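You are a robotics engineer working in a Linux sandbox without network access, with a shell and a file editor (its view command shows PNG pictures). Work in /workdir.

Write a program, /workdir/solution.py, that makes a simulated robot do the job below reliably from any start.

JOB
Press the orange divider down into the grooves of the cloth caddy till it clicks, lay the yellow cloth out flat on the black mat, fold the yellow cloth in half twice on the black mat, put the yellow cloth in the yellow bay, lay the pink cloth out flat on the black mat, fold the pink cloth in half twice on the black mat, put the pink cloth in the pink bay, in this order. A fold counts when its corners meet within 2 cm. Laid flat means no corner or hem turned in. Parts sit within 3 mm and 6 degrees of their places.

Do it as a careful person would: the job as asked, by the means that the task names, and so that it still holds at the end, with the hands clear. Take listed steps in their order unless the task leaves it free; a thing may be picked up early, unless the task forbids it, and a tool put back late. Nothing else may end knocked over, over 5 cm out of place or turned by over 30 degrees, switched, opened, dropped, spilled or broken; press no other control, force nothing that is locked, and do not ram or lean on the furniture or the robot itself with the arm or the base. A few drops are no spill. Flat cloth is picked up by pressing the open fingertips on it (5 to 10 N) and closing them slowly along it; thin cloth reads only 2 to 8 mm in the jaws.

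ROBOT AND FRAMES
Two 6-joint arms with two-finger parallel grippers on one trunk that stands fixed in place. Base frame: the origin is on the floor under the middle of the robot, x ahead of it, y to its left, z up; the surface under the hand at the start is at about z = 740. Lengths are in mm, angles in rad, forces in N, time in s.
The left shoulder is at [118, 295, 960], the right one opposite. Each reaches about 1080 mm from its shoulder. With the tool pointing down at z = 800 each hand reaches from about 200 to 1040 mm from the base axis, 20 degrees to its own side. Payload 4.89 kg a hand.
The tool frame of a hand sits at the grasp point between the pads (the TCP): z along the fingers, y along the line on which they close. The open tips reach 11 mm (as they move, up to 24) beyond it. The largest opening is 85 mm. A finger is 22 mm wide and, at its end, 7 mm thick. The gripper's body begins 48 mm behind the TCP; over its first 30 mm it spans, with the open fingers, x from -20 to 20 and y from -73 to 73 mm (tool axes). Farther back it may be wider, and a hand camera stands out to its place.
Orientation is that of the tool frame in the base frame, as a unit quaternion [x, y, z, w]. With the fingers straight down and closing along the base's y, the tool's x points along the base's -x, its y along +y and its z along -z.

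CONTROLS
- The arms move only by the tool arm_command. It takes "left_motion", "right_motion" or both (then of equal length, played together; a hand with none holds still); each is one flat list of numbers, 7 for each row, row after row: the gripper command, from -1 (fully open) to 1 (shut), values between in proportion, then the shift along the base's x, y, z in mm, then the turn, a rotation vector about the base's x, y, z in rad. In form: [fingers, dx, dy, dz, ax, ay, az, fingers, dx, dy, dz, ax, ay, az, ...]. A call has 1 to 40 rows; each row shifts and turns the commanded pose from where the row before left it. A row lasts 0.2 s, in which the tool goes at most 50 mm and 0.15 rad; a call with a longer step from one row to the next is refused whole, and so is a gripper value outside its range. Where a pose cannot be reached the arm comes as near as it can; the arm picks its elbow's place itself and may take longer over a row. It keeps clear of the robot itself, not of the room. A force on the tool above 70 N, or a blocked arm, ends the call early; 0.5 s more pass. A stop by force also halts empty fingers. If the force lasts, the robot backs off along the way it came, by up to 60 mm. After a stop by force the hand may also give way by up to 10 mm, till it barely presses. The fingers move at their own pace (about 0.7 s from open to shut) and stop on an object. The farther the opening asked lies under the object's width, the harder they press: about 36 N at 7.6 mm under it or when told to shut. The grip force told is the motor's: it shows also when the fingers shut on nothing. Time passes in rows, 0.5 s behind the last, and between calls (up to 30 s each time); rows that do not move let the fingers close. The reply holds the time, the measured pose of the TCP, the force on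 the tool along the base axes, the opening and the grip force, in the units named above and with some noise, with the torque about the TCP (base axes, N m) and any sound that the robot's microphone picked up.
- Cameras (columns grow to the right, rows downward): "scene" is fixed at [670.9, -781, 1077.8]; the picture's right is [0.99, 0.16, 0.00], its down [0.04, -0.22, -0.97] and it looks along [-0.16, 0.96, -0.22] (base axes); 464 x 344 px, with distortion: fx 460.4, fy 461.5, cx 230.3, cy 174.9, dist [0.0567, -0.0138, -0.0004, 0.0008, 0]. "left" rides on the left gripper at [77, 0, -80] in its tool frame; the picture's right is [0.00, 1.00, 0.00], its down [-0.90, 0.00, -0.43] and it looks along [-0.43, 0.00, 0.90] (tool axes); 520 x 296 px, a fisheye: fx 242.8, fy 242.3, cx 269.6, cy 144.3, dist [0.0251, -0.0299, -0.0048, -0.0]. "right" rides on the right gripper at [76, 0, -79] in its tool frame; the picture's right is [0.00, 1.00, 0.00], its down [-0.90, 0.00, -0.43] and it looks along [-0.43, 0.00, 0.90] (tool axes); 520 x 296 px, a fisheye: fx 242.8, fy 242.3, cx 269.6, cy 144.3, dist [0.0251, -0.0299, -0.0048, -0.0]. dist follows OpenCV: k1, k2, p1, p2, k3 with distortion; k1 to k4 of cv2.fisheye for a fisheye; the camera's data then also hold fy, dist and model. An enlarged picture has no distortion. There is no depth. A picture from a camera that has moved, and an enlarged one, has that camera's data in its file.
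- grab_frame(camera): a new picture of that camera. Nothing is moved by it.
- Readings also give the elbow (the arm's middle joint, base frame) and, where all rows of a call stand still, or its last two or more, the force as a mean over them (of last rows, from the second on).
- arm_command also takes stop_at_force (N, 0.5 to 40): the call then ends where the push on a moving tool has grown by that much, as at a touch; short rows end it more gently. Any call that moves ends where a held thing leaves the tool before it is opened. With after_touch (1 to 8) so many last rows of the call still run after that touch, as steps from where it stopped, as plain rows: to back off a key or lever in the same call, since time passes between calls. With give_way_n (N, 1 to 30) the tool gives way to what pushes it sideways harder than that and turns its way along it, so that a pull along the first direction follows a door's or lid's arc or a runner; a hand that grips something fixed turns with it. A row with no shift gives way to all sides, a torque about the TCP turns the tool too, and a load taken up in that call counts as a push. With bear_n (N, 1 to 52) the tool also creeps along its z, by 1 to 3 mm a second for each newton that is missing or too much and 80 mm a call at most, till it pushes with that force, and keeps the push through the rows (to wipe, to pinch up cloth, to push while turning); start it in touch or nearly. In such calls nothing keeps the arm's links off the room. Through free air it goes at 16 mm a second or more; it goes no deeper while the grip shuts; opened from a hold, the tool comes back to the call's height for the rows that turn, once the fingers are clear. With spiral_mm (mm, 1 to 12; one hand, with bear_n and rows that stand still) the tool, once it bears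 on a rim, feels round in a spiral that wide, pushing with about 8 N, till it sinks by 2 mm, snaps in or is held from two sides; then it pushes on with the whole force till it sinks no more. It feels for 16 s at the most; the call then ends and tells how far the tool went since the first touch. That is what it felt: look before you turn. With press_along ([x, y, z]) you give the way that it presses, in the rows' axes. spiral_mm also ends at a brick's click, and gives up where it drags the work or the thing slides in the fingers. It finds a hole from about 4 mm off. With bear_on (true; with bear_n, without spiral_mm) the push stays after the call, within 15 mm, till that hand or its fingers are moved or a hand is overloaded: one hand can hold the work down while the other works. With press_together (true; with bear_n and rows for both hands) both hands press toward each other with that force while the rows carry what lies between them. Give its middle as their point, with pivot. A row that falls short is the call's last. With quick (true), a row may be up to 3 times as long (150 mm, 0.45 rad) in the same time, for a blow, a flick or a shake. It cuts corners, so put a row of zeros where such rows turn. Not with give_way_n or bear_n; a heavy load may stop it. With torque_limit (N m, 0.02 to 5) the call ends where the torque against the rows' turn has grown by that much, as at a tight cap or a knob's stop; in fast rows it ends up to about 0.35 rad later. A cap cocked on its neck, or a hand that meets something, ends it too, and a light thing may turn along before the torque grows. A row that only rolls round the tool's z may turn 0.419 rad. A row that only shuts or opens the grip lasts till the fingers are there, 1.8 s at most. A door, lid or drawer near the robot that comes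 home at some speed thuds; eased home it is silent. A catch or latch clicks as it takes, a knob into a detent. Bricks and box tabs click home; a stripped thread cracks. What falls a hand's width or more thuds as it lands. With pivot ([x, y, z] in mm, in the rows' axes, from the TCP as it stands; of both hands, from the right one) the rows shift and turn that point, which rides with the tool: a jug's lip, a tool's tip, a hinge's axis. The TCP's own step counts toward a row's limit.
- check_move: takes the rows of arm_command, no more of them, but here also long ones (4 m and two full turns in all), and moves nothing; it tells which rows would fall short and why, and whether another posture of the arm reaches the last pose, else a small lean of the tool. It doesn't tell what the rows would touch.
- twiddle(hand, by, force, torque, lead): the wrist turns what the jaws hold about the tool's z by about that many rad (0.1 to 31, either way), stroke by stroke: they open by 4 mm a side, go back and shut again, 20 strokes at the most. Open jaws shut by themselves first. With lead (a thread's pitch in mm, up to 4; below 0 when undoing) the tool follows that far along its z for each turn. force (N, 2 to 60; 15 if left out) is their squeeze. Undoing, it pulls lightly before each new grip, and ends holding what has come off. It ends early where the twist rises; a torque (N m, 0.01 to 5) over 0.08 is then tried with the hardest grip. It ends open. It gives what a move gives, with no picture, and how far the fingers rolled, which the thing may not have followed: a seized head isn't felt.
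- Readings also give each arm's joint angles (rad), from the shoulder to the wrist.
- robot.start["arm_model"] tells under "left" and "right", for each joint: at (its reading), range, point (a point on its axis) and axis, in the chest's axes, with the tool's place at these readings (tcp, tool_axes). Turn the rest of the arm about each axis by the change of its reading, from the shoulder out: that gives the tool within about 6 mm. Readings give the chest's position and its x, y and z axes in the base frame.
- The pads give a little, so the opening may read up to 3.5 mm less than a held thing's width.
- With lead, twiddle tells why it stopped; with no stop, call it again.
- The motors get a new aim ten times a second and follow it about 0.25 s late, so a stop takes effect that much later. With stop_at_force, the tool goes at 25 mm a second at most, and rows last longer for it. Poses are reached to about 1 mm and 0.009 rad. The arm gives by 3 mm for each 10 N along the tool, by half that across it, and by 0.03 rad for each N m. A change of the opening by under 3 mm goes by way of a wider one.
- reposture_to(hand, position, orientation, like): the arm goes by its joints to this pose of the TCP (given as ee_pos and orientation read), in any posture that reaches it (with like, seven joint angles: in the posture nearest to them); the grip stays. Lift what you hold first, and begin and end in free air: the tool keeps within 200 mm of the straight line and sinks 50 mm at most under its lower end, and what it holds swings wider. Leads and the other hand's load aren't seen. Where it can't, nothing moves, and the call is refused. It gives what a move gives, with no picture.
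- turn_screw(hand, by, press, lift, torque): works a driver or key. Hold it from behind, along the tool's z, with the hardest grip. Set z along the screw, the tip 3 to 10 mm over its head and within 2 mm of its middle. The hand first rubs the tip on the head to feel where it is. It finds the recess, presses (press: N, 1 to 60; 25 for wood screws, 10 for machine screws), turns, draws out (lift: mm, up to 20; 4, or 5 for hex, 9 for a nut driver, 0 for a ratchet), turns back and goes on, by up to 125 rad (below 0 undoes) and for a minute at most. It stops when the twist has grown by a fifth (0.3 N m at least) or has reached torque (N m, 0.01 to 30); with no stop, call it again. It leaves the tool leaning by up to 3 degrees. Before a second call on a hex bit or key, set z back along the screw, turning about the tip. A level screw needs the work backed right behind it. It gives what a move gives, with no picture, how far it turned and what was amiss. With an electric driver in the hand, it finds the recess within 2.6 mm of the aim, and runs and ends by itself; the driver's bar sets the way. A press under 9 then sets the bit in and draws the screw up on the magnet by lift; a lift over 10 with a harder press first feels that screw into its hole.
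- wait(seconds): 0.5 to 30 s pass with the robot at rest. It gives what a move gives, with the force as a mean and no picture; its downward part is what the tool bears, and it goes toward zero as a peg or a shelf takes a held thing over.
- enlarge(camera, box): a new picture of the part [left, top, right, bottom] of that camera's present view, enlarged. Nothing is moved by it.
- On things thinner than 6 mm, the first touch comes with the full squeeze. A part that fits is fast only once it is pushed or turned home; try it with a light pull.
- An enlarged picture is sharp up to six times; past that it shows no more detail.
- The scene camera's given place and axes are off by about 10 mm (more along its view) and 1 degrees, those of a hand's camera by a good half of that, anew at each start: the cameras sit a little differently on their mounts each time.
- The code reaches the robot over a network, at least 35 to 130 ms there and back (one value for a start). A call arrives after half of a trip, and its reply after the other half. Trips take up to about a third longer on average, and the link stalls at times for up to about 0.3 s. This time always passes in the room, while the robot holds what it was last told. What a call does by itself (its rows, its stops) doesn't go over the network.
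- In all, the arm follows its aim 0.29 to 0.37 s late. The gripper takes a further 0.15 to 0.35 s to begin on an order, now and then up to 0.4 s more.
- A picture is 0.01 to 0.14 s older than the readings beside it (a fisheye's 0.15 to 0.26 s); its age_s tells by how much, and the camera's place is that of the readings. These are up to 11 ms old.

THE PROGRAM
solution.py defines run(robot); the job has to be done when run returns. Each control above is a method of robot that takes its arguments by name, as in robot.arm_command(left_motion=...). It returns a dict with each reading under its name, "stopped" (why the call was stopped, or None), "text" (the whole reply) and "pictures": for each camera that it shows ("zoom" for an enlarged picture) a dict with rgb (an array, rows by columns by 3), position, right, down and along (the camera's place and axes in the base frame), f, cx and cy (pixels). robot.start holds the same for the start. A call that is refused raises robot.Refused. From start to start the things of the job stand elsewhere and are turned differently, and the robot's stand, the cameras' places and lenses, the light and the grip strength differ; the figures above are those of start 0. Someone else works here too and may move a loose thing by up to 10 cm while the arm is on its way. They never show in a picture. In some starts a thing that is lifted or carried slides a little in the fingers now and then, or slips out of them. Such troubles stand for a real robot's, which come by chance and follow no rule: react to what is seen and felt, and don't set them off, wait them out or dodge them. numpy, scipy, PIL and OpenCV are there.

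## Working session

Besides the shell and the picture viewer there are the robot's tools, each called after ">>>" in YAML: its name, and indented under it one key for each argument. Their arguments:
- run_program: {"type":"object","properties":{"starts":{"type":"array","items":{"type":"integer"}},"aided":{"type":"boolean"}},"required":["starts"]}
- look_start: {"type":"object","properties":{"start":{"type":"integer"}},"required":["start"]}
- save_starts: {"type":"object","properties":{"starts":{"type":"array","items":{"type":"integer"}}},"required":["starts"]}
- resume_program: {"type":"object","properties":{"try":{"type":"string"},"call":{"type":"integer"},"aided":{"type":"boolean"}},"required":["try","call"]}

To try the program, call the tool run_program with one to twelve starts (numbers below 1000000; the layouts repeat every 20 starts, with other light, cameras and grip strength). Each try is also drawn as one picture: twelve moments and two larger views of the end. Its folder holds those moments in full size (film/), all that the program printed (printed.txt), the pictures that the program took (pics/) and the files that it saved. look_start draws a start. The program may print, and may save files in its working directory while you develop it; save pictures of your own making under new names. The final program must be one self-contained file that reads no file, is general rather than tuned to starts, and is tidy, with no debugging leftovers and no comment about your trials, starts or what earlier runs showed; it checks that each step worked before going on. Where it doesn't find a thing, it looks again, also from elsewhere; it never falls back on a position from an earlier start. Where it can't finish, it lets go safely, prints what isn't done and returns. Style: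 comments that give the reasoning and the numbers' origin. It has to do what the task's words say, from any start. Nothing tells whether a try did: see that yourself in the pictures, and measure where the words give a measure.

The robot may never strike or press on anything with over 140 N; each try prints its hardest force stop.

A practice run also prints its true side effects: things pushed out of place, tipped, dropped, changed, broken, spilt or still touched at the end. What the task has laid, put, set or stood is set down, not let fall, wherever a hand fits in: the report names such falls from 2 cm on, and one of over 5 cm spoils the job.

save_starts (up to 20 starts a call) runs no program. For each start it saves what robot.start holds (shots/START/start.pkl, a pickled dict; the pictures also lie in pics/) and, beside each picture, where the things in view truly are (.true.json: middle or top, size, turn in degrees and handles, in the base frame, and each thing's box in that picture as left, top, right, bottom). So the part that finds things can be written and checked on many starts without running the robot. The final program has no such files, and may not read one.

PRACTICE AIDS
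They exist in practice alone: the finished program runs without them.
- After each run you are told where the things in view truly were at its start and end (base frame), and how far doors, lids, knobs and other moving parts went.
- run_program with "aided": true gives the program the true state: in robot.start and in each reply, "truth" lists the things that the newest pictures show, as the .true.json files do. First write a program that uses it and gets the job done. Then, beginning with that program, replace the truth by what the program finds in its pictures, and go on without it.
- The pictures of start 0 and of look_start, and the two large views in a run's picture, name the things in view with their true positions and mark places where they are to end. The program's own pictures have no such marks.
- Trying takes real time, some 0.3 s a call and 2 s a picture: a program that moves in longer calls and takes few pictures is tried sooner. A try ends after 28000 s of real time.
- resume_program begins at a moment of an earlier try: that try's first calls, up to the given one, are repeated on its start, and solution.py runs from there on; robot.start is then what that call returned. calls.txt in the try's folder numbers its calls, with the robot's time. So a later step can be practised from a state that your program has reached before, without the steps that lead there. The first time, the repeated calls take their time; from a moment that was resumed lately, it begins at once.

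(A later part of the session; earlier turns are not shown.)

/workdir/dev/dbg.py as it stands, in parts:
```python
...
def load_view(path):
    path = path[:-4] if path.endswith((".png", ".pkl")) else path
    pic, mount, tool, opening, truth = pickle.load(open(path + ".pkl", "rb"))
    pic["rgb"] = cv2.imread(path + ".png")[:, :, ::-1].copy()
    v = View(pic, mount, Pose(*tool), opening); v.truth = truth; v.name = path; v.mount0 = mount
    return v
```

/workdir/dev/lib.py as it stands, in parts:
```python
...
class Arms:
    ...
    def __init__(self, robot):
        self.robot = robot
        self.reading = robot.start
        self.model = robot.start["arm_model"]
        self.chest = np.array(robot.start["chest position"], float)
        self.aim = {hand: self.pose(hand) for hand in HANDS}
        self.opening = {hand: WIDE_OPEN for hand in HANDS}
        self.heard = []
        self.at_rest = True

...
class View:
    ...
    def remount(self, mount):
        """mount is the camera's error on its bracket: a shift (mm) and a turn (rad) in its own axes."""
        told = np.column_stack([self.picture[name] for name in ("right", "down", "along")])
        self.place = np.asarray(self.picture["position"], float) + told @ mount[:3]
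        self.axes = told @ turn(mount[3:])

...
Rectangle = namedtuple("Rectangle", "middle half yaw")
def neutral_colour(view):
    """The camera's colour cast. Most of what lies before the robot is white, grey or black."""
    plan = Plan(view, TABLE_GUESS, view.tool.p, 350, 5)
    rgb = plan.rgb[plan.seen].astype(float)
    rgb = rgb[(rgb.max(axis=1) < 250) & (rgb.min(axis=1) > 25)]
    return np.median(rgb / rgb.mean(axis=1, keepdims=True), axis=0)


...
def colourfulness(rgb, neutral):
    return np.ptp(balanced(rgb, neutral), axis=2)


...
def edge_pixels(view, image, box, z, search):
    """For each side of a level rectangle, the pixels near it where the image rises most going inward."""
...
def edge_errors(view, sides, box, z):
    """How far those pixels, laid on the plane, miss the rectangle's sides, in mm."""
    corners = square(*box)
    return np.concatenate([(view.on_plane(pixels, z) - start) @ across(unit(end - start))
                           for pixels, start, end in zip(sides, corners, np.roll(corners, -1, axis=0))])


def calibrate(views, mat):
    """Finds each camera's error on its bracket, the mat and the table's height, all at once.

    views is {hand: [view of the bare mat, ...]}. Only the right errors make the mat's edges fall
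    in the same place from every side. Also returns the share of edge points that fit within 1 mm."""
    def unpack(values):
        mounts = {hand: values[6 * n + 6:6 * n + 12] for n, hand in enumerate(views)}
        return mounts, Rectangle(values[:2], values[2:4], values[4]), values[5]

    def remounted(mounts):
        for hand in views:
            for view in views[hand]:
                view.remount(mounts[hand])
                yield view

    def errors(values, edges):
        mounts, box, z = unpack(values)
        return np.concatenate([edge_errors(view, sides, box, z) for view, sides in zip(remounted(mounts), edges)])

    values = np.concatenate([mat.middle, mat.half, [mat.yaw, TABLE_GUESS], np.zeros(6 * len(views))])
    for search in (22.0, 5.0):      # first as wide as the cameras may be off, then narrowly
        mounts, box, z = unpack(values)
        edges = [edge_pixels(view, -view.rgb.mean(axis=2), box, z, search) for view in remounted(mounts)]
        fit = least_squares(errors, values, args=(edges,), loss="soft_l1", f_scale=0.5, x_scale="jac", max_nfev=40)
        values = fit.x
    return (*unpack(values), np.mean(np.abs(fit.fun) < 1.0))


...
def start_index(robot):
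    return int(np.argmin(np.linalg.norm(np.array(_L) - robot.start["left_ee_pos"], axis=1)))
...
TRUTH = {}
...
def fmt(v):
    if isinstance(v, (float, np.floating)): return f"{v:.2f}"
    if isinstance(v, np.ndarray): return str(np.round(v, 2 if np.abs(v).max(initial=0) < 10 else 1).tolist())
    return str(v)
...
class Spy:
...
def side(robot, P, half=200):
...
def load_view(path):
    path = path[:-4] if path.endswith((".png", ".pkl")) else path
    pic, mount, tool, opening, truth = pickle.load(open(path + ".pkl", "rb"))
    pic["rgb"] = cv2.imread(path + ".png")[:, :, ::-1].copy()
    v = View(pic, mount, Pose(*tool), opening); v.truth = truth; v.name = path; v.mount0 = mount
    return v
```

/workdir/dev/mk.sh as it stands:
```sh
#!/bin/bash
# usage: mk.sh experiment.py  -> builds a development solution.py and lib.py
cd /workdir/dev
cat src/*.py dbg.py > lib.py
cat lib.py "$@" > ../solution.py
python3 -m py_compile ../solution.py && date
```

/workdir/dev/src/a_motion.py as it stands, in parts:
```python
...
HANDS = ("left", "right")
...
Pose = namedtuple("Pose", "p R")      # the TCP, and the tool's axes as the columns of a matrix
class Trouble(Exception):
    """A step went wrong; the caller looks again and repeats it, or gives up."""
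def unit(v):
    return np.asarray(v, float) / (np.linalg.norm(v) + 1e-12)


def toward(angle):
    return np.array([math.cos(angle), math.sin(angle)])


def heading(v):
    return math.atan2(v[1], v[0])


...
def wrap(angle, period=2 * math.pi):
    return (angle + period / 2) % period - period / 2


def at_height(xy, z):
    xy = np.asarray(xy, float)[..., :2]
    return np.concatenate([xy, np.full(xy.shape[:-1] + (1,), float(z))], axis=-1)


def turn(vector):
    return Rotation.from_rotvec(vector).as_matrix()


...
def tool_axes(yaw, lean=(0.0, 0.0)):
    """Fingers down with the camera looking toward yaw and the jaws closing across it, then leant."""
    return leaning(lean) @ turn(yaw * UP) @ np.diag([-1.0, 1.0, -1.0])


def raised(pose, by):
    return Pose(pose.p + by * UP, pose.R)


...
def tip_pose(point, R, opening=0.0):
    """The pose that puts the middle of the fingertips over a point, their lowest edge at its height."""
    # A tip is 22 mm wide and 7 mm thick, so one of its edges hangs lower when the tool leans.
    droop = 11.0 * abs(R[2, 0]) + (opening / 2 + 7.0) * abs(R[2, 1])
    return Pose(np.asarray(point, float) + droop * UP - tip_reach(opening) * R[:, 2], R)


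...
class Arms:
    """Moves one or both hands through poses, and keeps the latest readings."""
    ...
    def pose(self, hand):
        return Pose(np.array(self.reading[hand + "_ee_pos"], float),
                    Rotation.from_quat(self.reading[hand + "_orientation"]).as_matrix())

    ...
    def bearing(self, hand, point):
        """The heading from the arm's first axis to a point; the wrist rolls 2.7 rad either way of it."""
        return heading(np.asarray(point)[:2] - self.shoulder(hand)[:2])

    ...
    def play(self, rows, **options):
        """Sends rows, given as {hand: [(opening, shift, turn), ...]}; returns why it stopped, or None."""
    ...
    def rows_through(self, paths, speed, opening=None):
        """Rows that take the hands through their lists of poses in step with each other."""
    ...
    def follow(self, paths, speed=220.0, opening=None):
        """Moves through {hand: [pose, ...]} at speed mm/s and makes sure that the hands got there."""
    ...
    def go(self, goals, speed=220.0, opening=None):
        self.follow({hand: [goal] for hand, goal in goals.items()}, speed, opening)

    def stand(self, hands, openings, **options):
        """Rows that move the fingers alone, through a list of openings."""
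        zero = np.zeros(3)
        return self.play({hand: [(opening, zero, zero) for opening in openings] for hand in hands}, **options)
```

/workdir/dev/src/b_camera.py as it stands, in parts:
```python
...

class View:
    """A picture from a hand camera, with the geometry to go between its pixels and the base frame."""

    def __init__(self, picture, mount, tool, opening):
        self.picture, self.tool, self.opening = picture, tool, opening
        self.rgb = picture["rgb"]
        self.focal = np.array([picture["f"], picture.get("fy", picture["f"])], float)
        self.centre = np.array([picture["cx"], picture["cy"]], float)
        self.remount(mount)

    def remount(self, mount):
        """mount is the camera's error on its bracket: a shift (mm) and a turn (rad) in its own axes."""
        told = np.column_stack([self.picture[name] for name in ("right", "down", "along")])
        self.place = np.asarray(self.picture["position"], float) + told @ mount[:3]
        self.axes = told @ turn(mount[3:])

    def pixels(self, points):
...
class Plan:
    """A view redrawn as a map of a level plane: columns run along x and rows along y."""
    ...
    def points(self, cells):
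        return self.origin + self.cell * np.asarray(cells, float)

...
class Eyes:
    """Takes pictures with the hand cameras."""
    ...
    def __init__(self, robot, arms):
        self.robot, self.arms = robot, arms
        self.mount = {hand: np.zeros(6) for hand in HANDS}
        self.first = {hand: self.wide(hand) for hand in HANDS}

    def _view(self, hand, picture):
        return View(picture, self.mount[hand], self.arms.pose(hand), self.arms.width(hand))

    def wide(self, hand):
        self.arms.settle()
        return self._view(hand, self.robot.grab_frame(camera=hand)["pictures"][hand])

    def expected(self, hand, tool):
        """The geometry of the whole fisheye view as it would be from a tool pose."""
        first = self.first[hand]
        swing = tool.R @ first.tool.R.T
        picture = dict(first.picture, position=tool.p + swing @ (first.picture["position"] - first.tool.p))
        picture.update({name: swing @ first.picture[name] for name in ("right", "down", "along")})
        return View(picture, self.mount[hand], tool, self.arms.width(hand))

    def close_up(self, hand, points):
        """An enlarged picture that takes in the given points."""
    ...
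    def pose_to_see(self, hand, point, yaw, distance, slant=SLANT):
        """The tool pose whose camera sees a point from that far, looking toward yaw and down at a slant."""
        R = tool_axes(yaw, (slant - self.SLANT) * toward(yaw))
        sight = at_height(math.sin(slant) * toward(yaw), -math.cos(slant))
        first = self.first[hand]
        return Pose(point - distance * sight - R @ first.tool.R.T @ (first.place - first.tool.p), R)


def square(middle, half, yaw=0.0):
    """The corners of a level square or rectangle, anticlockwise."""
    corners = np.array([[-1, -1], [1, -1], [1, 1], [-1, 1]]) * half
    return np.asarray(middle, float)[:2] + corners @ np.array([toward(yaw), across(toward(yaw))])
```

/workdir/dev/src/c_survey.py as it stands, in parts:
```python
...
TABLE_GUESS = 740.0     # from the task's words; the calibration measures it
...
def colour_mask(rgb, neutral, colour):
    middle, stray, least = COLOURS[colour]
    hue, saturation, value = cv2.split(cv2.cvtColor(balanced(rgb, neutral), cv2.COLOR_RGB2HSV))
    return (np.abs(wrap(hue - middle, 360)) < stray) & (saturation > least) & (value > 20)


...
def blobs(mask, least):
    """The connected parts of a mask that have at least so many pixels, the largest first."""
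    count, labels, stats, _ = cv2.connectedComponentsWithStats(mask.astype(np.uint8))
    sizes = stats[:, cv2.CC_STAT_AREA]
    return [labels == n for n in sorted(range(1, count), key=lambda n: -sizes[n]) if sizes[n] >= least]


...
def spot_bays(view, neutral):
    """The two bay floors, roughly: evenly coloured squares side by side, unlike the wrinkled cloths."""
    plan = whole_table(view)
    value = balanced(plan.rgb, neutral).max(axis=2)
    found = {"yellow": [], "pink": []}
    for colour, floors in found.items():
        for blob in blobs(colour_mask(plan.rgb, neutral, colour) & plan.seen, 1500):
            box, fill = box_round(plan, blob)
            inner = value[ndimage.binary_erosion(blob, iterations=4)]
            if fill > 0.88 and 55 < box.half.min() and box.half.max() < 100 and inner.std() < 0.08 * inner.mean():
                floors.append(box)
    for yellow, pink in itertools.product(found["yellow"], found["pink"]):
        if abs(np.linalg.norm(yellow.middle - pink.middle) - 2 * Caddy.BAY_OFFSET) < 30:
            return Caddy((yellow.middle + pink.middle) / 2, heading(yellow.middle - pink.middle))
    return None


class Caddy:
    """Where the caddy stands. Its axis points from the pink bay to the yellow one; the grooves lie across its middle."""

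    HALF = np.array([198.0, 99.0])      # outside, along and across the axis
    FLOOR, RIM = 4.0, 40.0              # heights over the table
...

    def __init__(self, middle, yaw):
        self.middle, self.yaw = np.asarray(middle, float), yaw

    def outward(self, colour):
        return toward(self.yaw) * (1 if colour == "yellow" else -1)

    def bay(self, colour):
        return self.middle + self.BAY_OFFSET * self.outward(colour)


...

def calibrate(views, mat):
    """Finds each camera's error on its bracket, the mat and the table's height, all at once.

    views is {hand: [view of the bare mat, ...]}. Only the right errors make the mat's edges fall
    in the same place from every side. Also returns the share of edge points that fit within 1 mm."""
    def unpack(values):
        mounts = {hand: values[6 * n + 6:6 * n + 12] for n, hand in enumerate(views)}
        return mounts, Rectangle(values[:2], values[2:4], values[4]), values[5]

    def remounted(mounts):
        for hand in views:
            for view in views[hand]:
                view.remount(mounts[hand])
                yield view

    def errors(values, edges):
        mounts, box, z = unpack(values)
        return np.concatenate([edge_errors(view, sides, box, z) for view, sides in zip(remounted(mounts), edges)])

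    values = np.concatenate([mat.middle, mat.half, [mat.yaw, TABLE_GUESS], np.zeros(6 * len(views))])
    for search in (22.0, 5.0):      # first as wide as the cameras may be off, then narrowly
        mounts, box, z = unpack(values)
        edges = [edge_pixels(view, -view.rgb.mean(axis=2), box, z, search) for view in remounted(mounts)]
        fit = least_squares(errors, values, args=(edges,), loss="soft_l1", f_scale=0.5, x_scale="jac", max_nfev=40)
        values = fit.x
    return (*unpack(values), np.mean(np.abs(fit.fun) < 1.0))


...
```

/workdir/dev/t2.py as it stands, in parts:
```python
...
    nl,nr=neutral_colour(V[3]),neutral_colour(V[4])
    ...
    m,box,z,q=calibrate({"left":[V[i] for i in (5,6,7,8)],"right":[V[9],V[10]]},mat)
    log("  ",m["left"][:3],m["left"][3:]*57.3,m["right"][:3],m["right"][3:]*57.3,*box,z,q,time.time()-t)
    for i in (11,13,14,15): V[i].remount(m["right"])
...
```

```bash
cd /workdir/dev && cat > t3.py <<'EOF'
from lib import *
import lib, glob
log=lib.log=lambda *a: print(" ".join(fmt(v) for v in a))
mat=Rectangle(np.array([730.,330]),np.array([200.,200]),0)
for s in (3,11,19):
    V={int(f.split('/')[-1][:3]):load_view(f) for f in glob.glob(f'../runs/007_start{s}/v/*.pkl')}
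    nr=neutral_colour(V[4])
    for i in (5,6,7,8,9,10,11,12,13):
        v=V[i]; m=np.zeros(6)
        boxes,z,img=([mat],740.3,-v.rgb.mean(2)) if i<11 else ([Rectangle(np.array([x,0.]),80.,0) for x in (630,830)],744,colourfulness(v.rgb,nr))
        for search in (20,4):
            v.remount(m); E=[edge_pixels(v,img,b,z,search) for b in boxes]
            def err(x): v.remount(x); return np.concatenate([edge_errors(v,e,b,z) for e,b in zip(E,boxes)])
            f=least_squares(err,m,loss="soft_l1",f_scale=.3,x_scale="jac"); m=f.x
        told=np.column_stack([v.picture[k] for k in ("right","down","along")])
        log(s,i,m[:3],m[3:]*57.3,np.median(np.abs(f.fun)),"| told in tool",v.tool.R.T@(v.picture["position"]-v.tool.p),Rotation.from_matrix(v.tool.R.T@told).as_euler("zyx")*57.3, v.picture["f"], v.picture["cx"], v.picture["cy"])
EOF
python3 t3.py
```

```text
3 5 [0.27, 3.97, -2.94] [-0.06, -0.11, 0.66] 0.01 | told in tool [78.0, 1.3, -79.6] [90.1, -25.5, 0.0] 488.70 262.90 365.80
3 6 [1.98, 4.66, -2.79] [-0.13, -0.02, 0.71] 0.03 | told in tool [78.6, -0.5, -79.8] [90.0, -25.4, -0.0] 375.40 231.90 296.20
3 7 [0.17, 1.63, -4.19] [-0.07, -0.11, 0.67] 0.02 | told in tool [76.1, 1.3, -79.7] [90.0, -25.5, -0.1] 373.20 289.50 294.90
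3 8 [-0.17, 3.58, -2.71] [-0.12, -0.03, 0.7] 0.07 | told in tool [77.8, 1.0, -80.0] [90.1, -25.4, -0.1] 233.90 258.80 251.70
3 9 [-4.76, 2.91, -7.47] [0.38, 0.37, -0.47] 0.03 | told in tool [76.1, -0.5, -79.1] [90.1, -25.6, -0.0] 353.50 266.30 278.00
3 10 [-4.42, 3.94, -7.15] [0.39, 0.33, -0.55] 0.10 | told in tool [76.4, -0.1, -79.1] [90.1, -25.5, -0.0] 288.90 224.30 250.40
3 11 [-2.95, 3.35, -6.51] [0.43, 0.22, -0.47] 0.02 | told in tool [76.6, -1.1, -79.2] [90.1, -25.5, -0.0] 301.50 260.10 250.90
3 12 [-5.23, 2.55, -6.55] [0.34, 0.32, -0.45] 0.00 | told in tool [75.9, -0.2, -79.7] [90.0, -25.4, -0.1] 472.90 262.90 356.20
3 13 [-5.93, 3.6, -5.89] [0.26, 0.4, -0.44] 0.01 | told in tool [76.8, 1.1, -79.4] [90.1, -25.5, 0.1] 255.10 253.90 251.50
11 5 [-0.46, -6.13, 3.06] [-0.07, -0.17, -0.32] 0.01 | told in tool [75.5, 0.3, -79.9] [90.0, -25.5, 0.1] 486.20 258.60 364.10
11 6 [-1.21, -4.56, 3.27] [0.0, -0.21, -0.35] 0.03 | told in tool [76.7, 1.2, -79.5] [90.0, -25.5, 0.1] 375.40 231.90 294.90
11 7 [0.97, -4.79, 3.26] [-0.13, -0.21, -0.36] 0.01 | told in tool [76.4, -1.3, -79.6] [90.0, -25.4, -0.0] 373.20 289.50 294.90
11 8 [2.0, -5.54, 2.78] [-0.21, -0.37, -0.57] 0.12 | told in tool [76.0, 0.3, -79.2] [90.0, -25.5, 0.0] 231.50 266.50 251.70
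11 9 [-3.5, 0.58, 4.52] [0.13, 0.38, -0.28] 0.03 | told in tool [77.7, -0.5, -80.0] [89.9, -25.4, -0.1] 353.50 266.30 279.20
11 10 [-2.89, -0.07, 4.63] [0.08, 0.39, -0.27] 0.01 | told in tool [77.6, -0.8, -79.7] [89.9, -25.5, -0.0] 290.50 225.50 250.50
11 11 [-2.25, -0.27, 5.67] [0.04, 0.12, -0.39] 0.01 | told in tool [77.5, 0.3, -79.1] [89.9, -25.5, 0.0] 298.50 265.10 250.90
11 12 [-2.52, -0.79, 5.47] [0.12, 0.4, -0.25] 0.02 | told in tool [77.1, -0.9, -79.6] [90.0, -25.4, 0.1] 472.90 262.90 355.00
11 13 [-3.54, -1.24, 5.28] [0.24, 0.48, -0.25] 0.01 | told in tool [76.3, -0.5, -79.6] [90.0, -25.6, 0.0] 252.60 251.30 251.50
19 5 [4.46, -5.72, -4.46] [-0.01, -0.26, 0.19] 0.01 | told in tool [75.2, 0.2, -79.8] [90.1, -25.4, 0.0] 491.50 261.40 366.30
19 6 [2.6, -4.91, -4.13] [-0.07, -0.19, 0.22] 0.03 | told in tool [76.2, 1.7, -79.7] [90.0, -25.4, 0.1] 375.50 234.40 295.00
19 7 [5.82, -4.3, -4.3] [0.08, -0.25, 0.21] 0.02 | told in tool [76.2, -1.5, -79.6] [90.0, -25.6, -0.1] 373.20 289.50 294.90
19 8 [5.23, -4.11, -5.07] [0.13, -0.29, 0.13] 0.08 | told in tool [75.5, -0.1, -78.9] [90.1, -25.5, 0.0] 231.60 258.80 251.90
19 9 [-1.64, 0.31, 3.78] [-0.28, -0.66, 0.43] 0.03 | told in tool [78.0, -0.2, -79.7] [90.1, -25.5, -0.0] 351.70 270.10 278.00
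19 10 [-0.99, 0.18, 3.97] [-0.34, -0.61, 0.43] 0.02 | told in tool [77.8, -0.9, -80.0] [90.1, -25.4, 0.0] 290.50 225.50 250.50
19 11 [-0.76, 0.21, 5.23] [-0.22, -0.88, 0.39] 0.01 | told in tool [77.9, 0.3, -79.7] [90.0, -25.4, -0.0] 300.10 263.70 250.80
19 12 [-1.16, -1.18, 4.82] [-0.36, -0.63, 0.46] 0.02 | told in tool [77.5, -0.8, -79.6] [90.0, -25.4, -0.0] 472.90 262.90 356.20
19 13 [-1.83, -1.48, 4.79] [-0.3, -0.46, 0.55] 0.02 | told in tool [76.1, -0.8, -79.8] [90.0, -25.4, 0.1] 252.60 253.90 251.50
```

```bash
cd /workdir/dev && python3 - <<'EOF'
s=open('src/b_camera.py').read()
s=s.replace('''        """mount is the camera's error on its bracket: a shift (mm) and a turn (rad) in its own axes."""
        told = np.column_stack([self.picture[name] for name in ("right", "down", "along")])
        self.place = np.asarray(self.picture["position"], float) + told @ mount[:3]
        self.axes = told @ turn(mount[3:])
''','''        """mount holds the way from the TCP to the camera (mm) and its twist (rad), in its told axes."""
        self.mount, told = mount, told_axes(self.picture)
        self.place = self.tool.p + told @ mount[:3]
        self.axes = told @ turn(mount[3:])
''').replace('''class View:
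''','''def told_axes(picture):
    return np.column_stack([picture[name] for name in ("right", "down", "along")])


class View:
''').replace('''        self.mount = {hand: np.zeros(6) for hand in HANDS}
        self.first = {hand: self.wide(hand) for hand in HANDS}
''','''        self.mount, self.first = {}, {}
        for hand in HANDS:
            picture = robot.grab_frame(camera=hand)["pictures"][hand]
            way = told_axes(picture).T @ (picture["position"] - arms.pose(hand).p)
            self.mount[hand] = np.concatenate([way, np.zeros(3)])
            self.first[hand] = self._view(hand, picture)
''').replace('''        picture = dict(first.picture, position=tool.p + swing @ (first.picture["position"] - first.tool.p))
        picture.update({name: swing @ first.picture[name] for name in ("right", "down", "along")})
''','''        picture = dict(first.picture, **{name: swing @ first.picture[name] for name in ("right", "down", "along")})
''')
open('src/b_camera.py','w').write(s)
s=open('src/c_survey.py').read()
s=s.replace("[mat.yaw, TABLE_GUESS], np.zeros(6 * len(views))])","[mat.yaw, TABLE_GUESS], *(views[hand][0].mount for hand in views)])")
s=s.replace("Finds each camera's error on its bracket","Finds how each camera truly sits on its bracket").replace("Only the right errors make","Only the right mounts make")
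open('src/c_survey.py','w').write(s)
s=open('dbg.py').read()
s=s.replace('''    v = View(pic, mount, Pose(*tool)''','''    if not mount.any(): mount = np.concatenate([told_axes(pic).T @ (pic["position"] - tool[0]), np.zeros(3)])
    v = View(pic, mount, Pose(*tool)''')
open('dbg.py','w').write(s)
EOF
./mk.sh e4.py; python3 t2.py
```

```text
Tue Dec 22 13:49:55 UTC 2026
3 [1.07, 1.04, 0.88] [1.06, 1.05, 0.89] [724.5, 329.9] [197.4, 197.8] 0.01 [724.7, 0.3] -0.01
   [2.2, -33.0, -108.9] [-0.09, -0.12, 0.76] [-3.8, -32.3, -112.0] [0.34, 0.3, -0.42] [729.5, 330.8] [200.4, 200.4] -0.00 739.23 0.97 0.40
caddy [729.1, -0.1, -0.0, 100.5, 80.4] 1.00 0.03
caddy [730.0, 1.4, -0.0, 100.5, 80.4] 1.00 0.03
11 [1.07, 1.03, 0.9] [1.09, 1.02, 0.89] [722.7, 330.6] [200.9, 189.0] 1.56 [725.9, -0.9] -0.01
   [-0.3, -41.8, -101.3] [-0.16, -0.2, -0.46] [-4.7, -37.9, -101.5] [0.08, 0.45, -0.31] [729.8, 329.2] [200.9, 200.8] 1.57 737.30 0.97 0.48
caddy [730.5, -1.9, 0.0, 101.3, 81.0] 1.00 0.25
caddy [728.9, 0.8, 0.0, 101.3, 81.1] 1.00 0.02
19 [1.09, 1.04, 0.87] [1.08, 1.05, 0.88] [724.8, 327.8] [187.5, 196.5] -0.00 [724.1, 7.2] 0.02
   [4.9, -38.6, -109.1] [0.05, -0.27, 0.21] [-0.9, -35.1, -101.8] [-0.27, -0.71, 0.44] [729.7, 330.3] [199.9, 199.8] -0.00 740.88 0.98 0.60
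caddy [729.2, 0.7, -0.0, 100.3, 80.3] 1.00 0.21
caddy [730.3, 0.0, 0.0, 100.3, 80.3] 1.00 0.23
[93.2, 1.2, 51.7, 53.1, 6.6, 91.4, 6.4] [-1.1, 0.79, -0.0, -1.79, 0.99, 0.01, 0.6, -0.01, 0.0] 1.84
[[ 18.62216866   0.5564572   39.60144081]
 [ 21.51779938   0.74221623 119.2897644 ]
 [ 25.35311764   0.86683393 198.18720795]]
```

```bash
cd /workdir/dev && sed -i 's/v=V\[i\]; m=np.zeros(6)/v=V[i]; m=v.mount/; s/        log(s,i,m\[:3\].*/        log(s,i,m[:3],m[3:]*57.3,np.median(np.abs(f.fun)),np.mean(np.abs(f.fun)>.6),"| in tool",v.tool.R.T@(v.place-v.tool.p),Rotation.from_matrix(v.tool.R.T@v.axes).as_euler("zyx")*57.296-[90,-25.5,0],"told base",v.picture["position"]-v.tool.p-v.tool.R@[76.7,0,-79.5])/; s/loss="soft_l1",f_scale=.3/loss="cauchy" if search<10 else "soft_l1",f_scale=.3/' t3.py && python3 t3.py
```

```text
3 5 [1.5, -32.2, -108.3] [-0.06, -0.12, 0.67] 0.01 0.00 | in tool [75.6, 1.6, -84.0] [0.84, -0.02, 0.13] told base [-1.3, 1.25, 0.1]
3 6 [1.6, -32.2, -108.6] [-0.13, -0.02, 0.7] 0.02 0.00 | in tool [75.6, 1.6, -84.3] [0.71, -0.0, 0.01] told base [-1.12, 1.61, 0.08]
3 7 [1.6, -32.7, -108.8] [-0.06, -0.11, 0.67] 0.01 0.00 | in tool [76.4, 1.5, -84.1] [0.73, -0.05, 0.05] told base [-1.04, 0.99, 0.23]
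3 8 [0.0, -32.2, -108.3] [-0.11, 0.04, 0.78] 0.06 0.15 | in tool [75.6, -0.0, -84.0] [0.86, -0.06, -0.12] told base [-1.15, 0.97, -0.08]
3 9 [-5.4, -31.5, -111.7] [0.38, 0.39, -0.47] 0.03 0.00 | in tool [76.7, -5.4, -87.1] [-0.56, 0.3, -0.47] told base [0.84, 0.2, -0.16]
3 10 [-4.5, -31.1, -111.4] [0.39, 0.33, -0.56] 0.06 0.17 | in tool [75.9, -4.5, -87.3] [-0.64, 0.43, -0.37] told base [0.48, 0.01, -0.12]
3 11 [-4.0, -31.6, -111.0] [0.44, 0.22, -0.48] 0.01 0.00 | in tool [76.4, -4.0, -86.5] [-0.52, 0.4, -0.24] told base [1.1, 0.08, -0.32]
3 12 [-5.3, -31.7, -111.2] [0.35, 0.32, -0.45] 0.00 0.00 | in tool [76.4, -5.4, -86.8] [-0.6, 0.41, -0.41] told base [0.77, -0.15, 0.29]
3 13 [-4.9, -31.7, -110.7] [0.24, 0.39, -0.44] 0.01 0.00 | in tool [76.2, -4.7, -86.3] [-0.52, 0.28, -0.36] told base [1.03, 0.5, -0.05]
11 5 [-0.2, -39.9, -101.6] [-0.07, -0.17, -0.32] 0.01 0.00 | in tool [79.7, -0.1, -74.5] [-0.26, -0.07, 0.25] told base [1.2, 0.3, 0.4]
11 6 [0.1, -39.5, -101.5] [0.01, -0.22, -0.35] 0.04 0.00 | in tool [79.3, 0.2, -74.6] [-0.2, 0.01, 0.31] told base [1.16, 0.47, -0.02]
11 7 [-0.2, -39.6, -101.5] [-0.13, -0.22, -0.36] 0.01 0.00 | in tool [79.4, -0.3, -74.6] [-0.3, -0.08, 0.21] told base [1.34, -0.21, 0.17]
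11 8 [2.2, -40.0, -101.4] [-0.18, -0.38, -0.57] 0.10 0.13 | in tool [79.7, 2.3, -74.3] [-0.37, -0.16, 0.45] told base [0.75, 0.25, 0.02]
11 9 [-3.8, -35.2, -101.1] [0.13, 0.38, -0.28] 0.03 0.00 | in tool [75.2, -4.0, -76.2] [-0.59, 0.22, -0.54] told base [-0.38, -1.12, 0.14]
11 10 [-4.3, -36.1, -100.7] [0.04, 0.45, -0.19] 0.04 0.13 | in tool [76.0, -4.4, -75.3] [-0.5, 0.03, -0.52] told base [-0.68, -0.91, -0.28]
11 11 [-1.9, -36.2, -99.1] [0.04, 0.11, -0.39] 0.01 0.00 | in tool [75.3, -1.9, -73.9] [-0.52, 0.08, -0.11] told base [-0.31, -0.78, -0.34]
11 12 [-3.5, -36.4, -99.5] [0.12, 0.39, -0.26] 0.01 0.00 | in tool [75.5, -3.3, -74.3] [-0.41, 0.23, -0.34] told base [-0.43, -0.88, 0.09]
11 13 [-4.2, -35.8, -99.5] [0.23, 0.48, -0.25] 0.01 0.00 | in tool [75.2, -4.1, -74.4] [-0.44, 0.18, -0.49] told base [-0.35, -0.59, 0.14]
19 5 [4.5, -39.3, -108.8] [-0.01, -0.24, 0.19] 0.00 0.00 | in tool [82.2, 4.5, -81.4] [0.36, 0.04, 0.28] told base [1.5, 0.2, 0.3]
19 6 [4.3, -39.6, -108.8] [-0.07, -0.19, 0.23] 0.04 0.00 | in tool [82.5, 4.4, -81.3] [0.35, 0.04, 0.28] told base [1.8, 0.18, 0.26]
19 7 [4.4, -38.6, -109.0] [0.08, -0.25, 0.21] 0.02 0.00 | in tool [82.0, 4.3, -81.6] [0.33, -0.03, 0.22] told base [1.58, -0.13, 0.14]
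19 8 [5.1, -38.3, -108.8] [0.12, -0.31, 0.13] 0.07 0.02 | in tool [81.4, 5.2, -81.7] [0.35, 0.13, 0.34] told base [1.31, -0.13, 0.01]
19 9 [-1.8, -35.6, -101.7] [-0.27, -0.66, 0.43] 0.03 0.00 | in tool [76.0, -1.8, -76.5] [0.81, -0.27, 0.71] told base [-0.71, -1.06, -0.23]
19 10 [-2.3, -36.1, -101.7] [-0.37, -0.59, 0.46] 0.03 0.18 | in tool [76.2, -2.2, -76.4] [0.86, -0.26, 0.69] told base [-1.05, -1.09, -0.17]
19 11 [-0.5, -36.0, -100.2] [-0.22, -0.87, 0.39] 0.01 0.00 | in tool [75.5, -0.5, -75.0] [0.81, -0.12, 0.96] told base [-0.25, -1.19, 0.2]
19 12 [-1.9, -37.0, -100.3] [-0.36, -0.64, 0.46] 0.02 0.00 | in tool [76.5, -1.9, -74.7] [0.77, -0.3, 0.66] told base [-0.83, -0.79, -0.01]
19 13 [-2.7, -36.0, -100.0] [-0.31, -0.47, 0.55] 0.02 0.00 | in tool [75.5, -2.6, -74.9] [0.76, -0.24, 0.57] told base [-0.54, -0.86, 0.32]
```

```bash
cd /workdir/dev && python3 - <<'EOF'
s=open('src/c_survey.py').read()
s=s.replace('''    for search in (22.0, 5.0):      # first as wide as the cameras may be off, then narrowly''','''    for search in (22.0, 6.0, 3.0):      # first as wide as the cameras may be off, then narrowly''')
s=s.replace('''loss="soft_l1", f_scale=0.5, x_scale="jac", max_nfev=40)''','''loss="cauchy", f_scale=search / 12, x_scale="jac", max_nfev=40)''')
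open('src/c_survey.py','w').write(s)
EOF
./mk.sh e4.py; sed -i 's/\*box,z,q/box.middle,box.half,box.yaw*57.296,z,q/' t2.py; python3 t2.py; cat > t4.py <<'EOF'
from lib import *
v=load_view('../runs/007_start11/v/008_l'); v.remount(np.array([-0.1,-39.7,-101.5,*(np.array([-.06,-.2,-.35])/57.3)]))
mat=Rectangle(np.array([730.,330]),np.array([200.,200]),0)
E=edge_pixels(v,-v.rgb.mean(2),mat,740.3,5)
e=edge_errors(v,E,mat,740.3); k=0
for s in E: print(np.round(e[k:k+len(s)],1)[::2]); k+=len(s)
EOF
python3 t4.py
```

```text
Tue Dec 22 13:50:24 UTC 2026
3 [1.07, 1.04, 0.88] [1.06, 1.05, 0.89] [724.5, 329.9] [197.4, 197.8] 0.01 [724.7, 0.3] -0.01
   [2.2, -33.3, -109.0] [-0.11, -0.13, 0.78] [-4.0, -32.8, -112.2] [0.31, 0.31, -0.4] [729.5, 330.8] [200.6, 200.7] -0.12 738.82 0.99 0.66
caddy [729.2, -0.3, -0.0, 100.6, 80.5] 1.00 0.04
caddy [729.9, 1.6, -0.0, 100.7, 80.5] 1.00 0.01
11 [1.07, 1.03, 0.9] [1.09, 1.02, 0.89] [722.7, 330.6] [200.9, 189.0] 1.56 [725.9, -0.9] -0.01
   [-0.5, -41.7, -101.0] [-0.15, -0.2, -0.4] [-4.3, -37.9, -101.2] [0.07, 0.41, -0.3] [729.8, 329.2] [200.7, 200.7] 90.05 737.51 1.00 0.81
caddy [730.4, -1.9, -0.0, 101.2, 80.9] 1.00 0.25
caddy [729.0, 0.8, 0.0, 101.1, 80.9] 1.00 0.02
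19 [1.09, 1.04, 0.87] [1.08, 1.05, 0.88] [724.8, 327.8] [187.5, 196.5] -0.00 [724.1, 7.2] 0.02
   [4.6, -38.9, -109.4] [0.03, -0.25, 0.27] [-0.7, -35.2, -102.1] [-0.26, -0.74, 0.47] [729.7, 330.3] [200.1, 200.0] -0.08 740.55 0.99 0.88
caddy [729.2, 0.5, -0.0, 100.5, 80.4] 1.00 0.06
caddy [730.2, 0.2, -0.0, 100.5, 80.4] 1.00 0.23
[93.3, 1.2, 51.5, 54.0, 6.6, 91.1, 7.7] [-1.36, 0.74, -0.0, -1.51, 0.94, 0.01, 0.42, 0.1, -0.0] 1.85
[[ 18.62216866   0.5564572   39.60144081]
 [ 21.51779938   0.74221623 119.2897644 ]
 [ 25.35311764   0.86683393 198.18720795]]
[-0.2  0.   0.  -0.2  0.   0.   0.   0.   0.   0.   0.   0.  -0.2  0.
  0.3]
[ 2.3  2.3  2.3  2.5  2.5  2.5  2.5  2.5  2.5  2.5  2.7 -0.  -0.   0.2
  0.2]
[0.5 0.7 0.7 0.5 0.5 0.2 0.5 0.5 0.5 0.2 0.2 0.2 0.2 0.2 0. ]
[-0.5 -0.5 -0.5 -0.5 -0.5 -0.5 -0.5 -0.5 -0.5 -0.5 -0.5 -0.5 -0.5 -0.5
 -0.5]
```

```bash
cd /workdir/dev && cat > t5.py <<'EOF'
from lib import *
import lib, glob
log=lib.log=lambda *a: print(" ".join(fmt(v) for v in a))
mat=Rectangle(np.array([730.,330]),np.array([200.,200]),0)
D=[]
for si,s in enumerate((3,11,19)):
    V={int(f.split('/')[-1][:3]):load_view(f) for f in glob.glob(f'../runs/007_start{s}/v/*.pkl')}
    nr=neutral_colour(V[4])
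    m,box,z,q=calibrate({"left":[V[i] for i in (5,6,7,8)],"right":[V[9],V[10]]},mat)
    for i in range(5,14):
        v=V[i]; h="left" if i<9 else "right"; v.remount(m[h]); v.c0=v.centre.copy(); v.f0=v.focal.copy()
        boxes,z,img=([mat],740.3,-v.rgb.mean(2)) if i<11 else ([Rectangle(np.array([x,0.]),80.,0) for x in (630,830)],744,colourfulness(v.rgb,nr))
        D.append((2*si+(h=="right"),i,v,[edge_pixels(v,img,b,z,5) for b in boxes],m[h]))
def err(x,show=False):
    out=[]
    for k,i,v,E,m in D:
        v.centre=v.c0+x[:2]; v.focal=v.f0*(1+FF*x[44+k]); v.remount(m+x[8+6*k:14+6*k])
        boxes,z=([Rectangle(mat.middle,x[2],0)],x[3]) if i<11 else ([Rectangle(np.array([730+d*x[4],0.]),x[5],0) for d in (-1,1)],x[6])
        e=np.concatenate([edge_errors(v,e,b,z) for e,b in zip(E,boxes)]); out.append(e)
        if show:
            n=np.cumsum([0]+[len(s) for e_ in E for s in e_]); log(k,i,np.array([np.median(e[a:b]) if b>a else 0 for a,b in zip(n,n[1:])]))
    return np.concatenate(out)
for FF in (0,1):
    x=np.zeros(50); x[2:7]=200,740.3,100,80,744
    f=least_squares(err,x,loss="soft_l1",f_scale=.3,x_scale="jac"); log(f.x[:2],f.x[2:7]-[200,740,100,80,744],f.x[44:]*100,np.median(np.abs(f.fun)))
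    if FF==0: err(f.x,True)
EOF
python3 t5.py
```

```text
[-0.31, -0.13] [-0.26, 0.34, -0.14, -0.1, 1.24] [-46719.8, -36700.9, -26907.6, 17277.2, 7739.9, 127985.8] 0.22
0 5 [0.14, -0.1, -0.3, 0.01]
0 6 [0.47, 1.23, -0.09, -0.95]
0 7 [0.76, -0.21, -0.82, 0.24]
0 8 [0.19, 0.48, -0.14, -0.07]
1 9 [0.03, -0.44, -0.06, 0.12]
1 10 [-0.31, 0.22, -0.13, -0.02]
1 11 [0.7, -0.06, -0.64, 0.01, 0.95, 0.1, -0.65, 0.02]
1 12 [0.36, 0.06, -0.31, -0.06, 0.67, 0.55, -0.21, -0.13]
1 13 [0.19, 0.27, -0.26, -0.58, 0.57, 0.75, -0.09, -0.25]
2 5 [-0.42, -0.13, 0.29, 0.18]
2 6 [-0.87, -0.41, 0.55, 0.24]
2 7 [-0.36, 0.61, 0.8, -0.51]
2 8 [-0.06, 0.22, 0.04, -0.08]
3 9 [0.1, 0.62, 0.13, -0.12]
3 10 [0.07, -0.51, 0.14, -0.15]
3 11 [-0.5, 0.09, 0.23, -0.57, -0.41, 0.17, 0.66, 0.02]
3 12 [-0.3, -0.04, 0.22, 0.0, -0.13, -0.1, 0.24, 0.17]
3 13 [-0.25, -0.21, 0.22, 0.18, -0.09, -0.09, 0.47, 0.11]
4 5 [-0.03, 0.08, 0.01, -0.16]
4 6 [0.27, 0.43, -0.2, -0.46]
4 7 [0.29, 0.18, -0.38, -0.0]
4 8 [0.29, -0.71, 0.07, -0.0]
5 9 [0.19, -0.0, -0.26, 0.02]
5 10 [0.04, 0.53, 0.23, 0.01]
5 11 [0.1, 0.12, -0.49, -0.51, 0.26, 0.31, -0.15, -0.14]
5 12 [-0.23, -0.04, 0.02, 0.0, -0.01, -0.05, 0.12, 0.11]
5 13 [-0.01, 0.15, -0.42, -0.67, 0.61, 0.46, -0.13, -0.18]
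[-0.3, -0.14] [0.36, 0.57, 0.23, 0.18, 1.39] [-0.28, -0.25, -0.33, -0.35, -0.2, -0.47] 0.21
```

```bash
cd /workdir/dev && python3 - <<'EOF'
s=open('src/c_survey.py').read()
s=s[:s.index("def calibrate(")]+'''def fit_edges(views, images, layout, guess, z, calibrate):
    """Fits the level rectangles that layout(values) gives to their edges in views of one camera.

    With calibrate the camera's mount is fitted too: only the true one makes the edges fall in the
    same place from every side. Returns the values and the mount."""
    def place_cameras(values):
        for view in views:
            view.remount(values[count:] if calibrate else view.mount)

    def errors(values):
        place_cameras(values)
        return np.concatenate([edge_errors(view, sides, box, z) for view, found in zip(views, edges)
                               for sides, box in zip(found, layout(values))])

    count = len(guess)
    values = np.concatenate([guess, views[0].mount if calibrate else []])
    for search in (19.0, 6.0, 3.0):     # first as wide as an uncalibrated camera may be off, then narrowly
        edges = [[edge_pixels(view, image, box, z, search) for box in layout(values)]
                 for view, image in zip(views, images)]
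        if len(errors(values)) < 75 * len(views) * len(layout(values)):
            raise Trouble("too little of the outline is in sight")
        values = least_squares(errors, values, loss="cauchy", f_scale=search / 5, x_scale="jac", max_nfev=40).x
        misses = np.abs(errors(values))
    log("fit_edges", values, np.percentile(misses, [50, 85]))
    if np.percentile(misses, 85) > 1.5:
        raise Trouble("the outline does not fit")
    return values[:count], views[0].mount


def fit_mat(views, mat, table):
    """The mat's exact place and the camera's mount, from views of the bare mat from several sides."""
    def layout(values):
        return [Rectangle(values[:2], values[2:4], values[4])]

    images = [-view.rgb.mean(axis=2) for view in views]
    values, mount = fit_edges(views, images, layout, [*mat.middle, *mat.half, mat.yaw], table, True)
    return layout(values)[0], mount


def fit_caddy(views, neutral, caddy, table):
    """The caddy's exact place from its floor patches; from three views or more also the camera's mount."""
    def layout(values):
        placed, scale = Caddy(values[:2], values[2]), values[3]
        return [Rectangle(placed.middle + scale * Caddy.PATCH_OFFSET * placed.outward(colour),
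                          scale * Caddy.PATCH_HALF, placed.yaw) for colour in ("yellow", "pink")]

    images = [colourfulness(view.rgb, neutral) for view in views]
    values, mount = fit_edges(views, images, layout, [*caddy.middle, caddy.yaw, 1.0], table + Caddy.FLOOR,
                              len(views) >= 3)
    return Caddy(values[:2], values[2]), mount
'''
s=s.replace('''    BAY_OFFSET, PATCH_HALF = 100.0, 80.0     # from the middle to each bay's middle; half a coloured patch
''','''    BAY_OFFSET, BAY_HALF = 98.0, 94.0   # from the caddy's middle to a bay's middle; half a bay's inside
    PATCH_OFFSET, PATCH_HALF = 100.0, 80.0      # the same for the coloured patch on a bay's floor
''').replace("- 2 * Caddy.BAY_OFFSET) < 30","- 2 * Caddy.PATCH_OFFSET) < 30")
open('src/c_survey.py','w').write(s)
EOF
cat > x.py <<'EOF'

class X:
    """experiment helper"""
    def __init__(self, robot, cal=True):
        self.k = start_index(robot) if "left_ee_pos" in robot.start else -1
        self.robot = robot = Spy(robot)
        self.arms = arms = Arms(robot); self.eyes = eyes = Eyes(robot, arms); self.table = 740.0
        self.neutral = {h: neutral_colour(eyes.first[h]) for h in HANDS}
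        self.mat = Rectangle(np.array([730., 330]), np.array([200., 200]), 0)
        if cal:
            V = []
            for yaw in (1.25, -1.25, -0.2):
                g = {"left": eyes.pose_to_see("left", np.array([730, 330, 740.]), yaw, 500, .3)}
                if not V: g["right"] = Pose(np.array([450, -150, 1050.]), tool_axes(0.6))
                arms.go(g); V.append(eyes.close_up("left", at_height(square((730, 330), 215), 740)))
            self.mat, eyes.mount["left"] = fit_mat(V, self.mat, 740.3)
    def top(self, c=(720, 420), half=400, d=600):
        self.arms.go({"left": self.eyes.pose_to_see("left", at_height(c, 740), 0.0, d)}, opening=85)
        return self.eyes.close_up("left", at_height(square(c, np.array([min(half, 260), half])), 740))
    def cloth(self, colour="yellow"):
        C = np.array(TRUTH[colour + " cloth"]["own_corners"])[:, :2]
        c = (C.min(0) + C.max(0)) / 2
        v = self.top(c, max(230, np.ptp(C, axis=0).max() / 2 + 110), 540)
        self.plan = p = Plan(v, 741, c, 350)
        self.mask = blobs(colour_mask(p.rgb, self.neutral["left"], colour) & (p.points(np.stack(np.meshgrid(*[np.arange(len(p.rgb))] * 2), -1))[..., 1] > 100), 100)[0]
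        return np.array(TRUTH[colour + " cloth"]["own_corners"])[:, :2]
    def inward(self, c):
        P = self.plan.points(np.argwhere(self.mask)[:, ::-1])
        near = P[np.linalg.norm(P - c, axis=1) < 28]
        return unit((near if len(near) else P).mean(0) - c)
    def yaw_for(self, hand, c, closing):
        b = self.arms.bearing(hand, c)
        return b + wrap(heading(closing) - math.pi / 2 - b, math.pi)
    def pinch(self, grips, w, force=7, steps=3):
        a = self.arms
        a.follow({h: [tip_pose(at_height(xy, self.table + 70), R, w)] for h, (xy, R) in grips.items()}, opening=w)
        a.follow({h: [tip_pose(at_height(xy, self.table + 5), R, w)] for h, (xy, R) in grips.items()}, speed=120)
        a.stand(list(grips), [w] * 4 + list(np.linspace(w, 0, steps + 1)[1:]) + [0], bear_n=force, press_along=[0, 0, -1])
    def truth(self):
        self.robot.grab_frame(camera="scene")
EOF
cat > e5.py <<'EOF'

def run(robot):
    x = X(robot); a = x.arms; k = x.k
    mode, dist, w = [("slide", 16, 3), ("slide", 16, 6), ("slide", 26, 4), ("pinch", 25, 24), ("pinch", 25, 36), ("pinch", 18, 30)][k]
    log("VARIANT", mode, dist, w)
    mid = np.array([715, 325.])
    T = mid + 150 * np.array([[-1, 1], [-1, -1], [1, -1], [1, 1]])
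    for i in (2, 1, 3, 0, 2, 1):
        C = x.cloth()
        u = x.inward(C[i]); ut = unit(mid - T[i])
        p, q = C[i] + dist * u, T[i] + dist * ut
        dy = wrap(heading(ut) - heading(u))
        yaw = x.yaw_for("left", p, toward(heading(u) + dy / 2)) - dy / 2
        R0, R1 = tool_axes(yaw), tool_axes(yaw + dy)
        log("corner", i, C[i], u, "->", T[i])
        if mode == "slide":
            a.go({"left": tip_pose(at_height(p, 810), R0)}, opening=0)
            a.go({"left": tip_pose(at_height(p, 745), R0)}, speed=120)
            a.stand(["left"], [0] * 4, bear_n=w)
            z = a.aim["left"].p[2]
            a.play(a.rows_through({"left": [Pose(at_height(q, z), R1)]}, 110), bear_n=w)
        else:
            x.pinch({"left": (p, R0)}, w)
            a.follow({"left": [tip_pose(at_height(p, 760), R0), tip_pose(at_height(q, 760), R1), tip_pose(at_height(q, 748), R1)]}, speed=130)
            a.stand(["left"], [40])
        a.go({"left": raised(a.aim["left"], 60)})
    x.cloth()
EOF
./mk.sh x.py e5.py
```

```text
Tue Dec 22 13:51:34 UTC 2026
```

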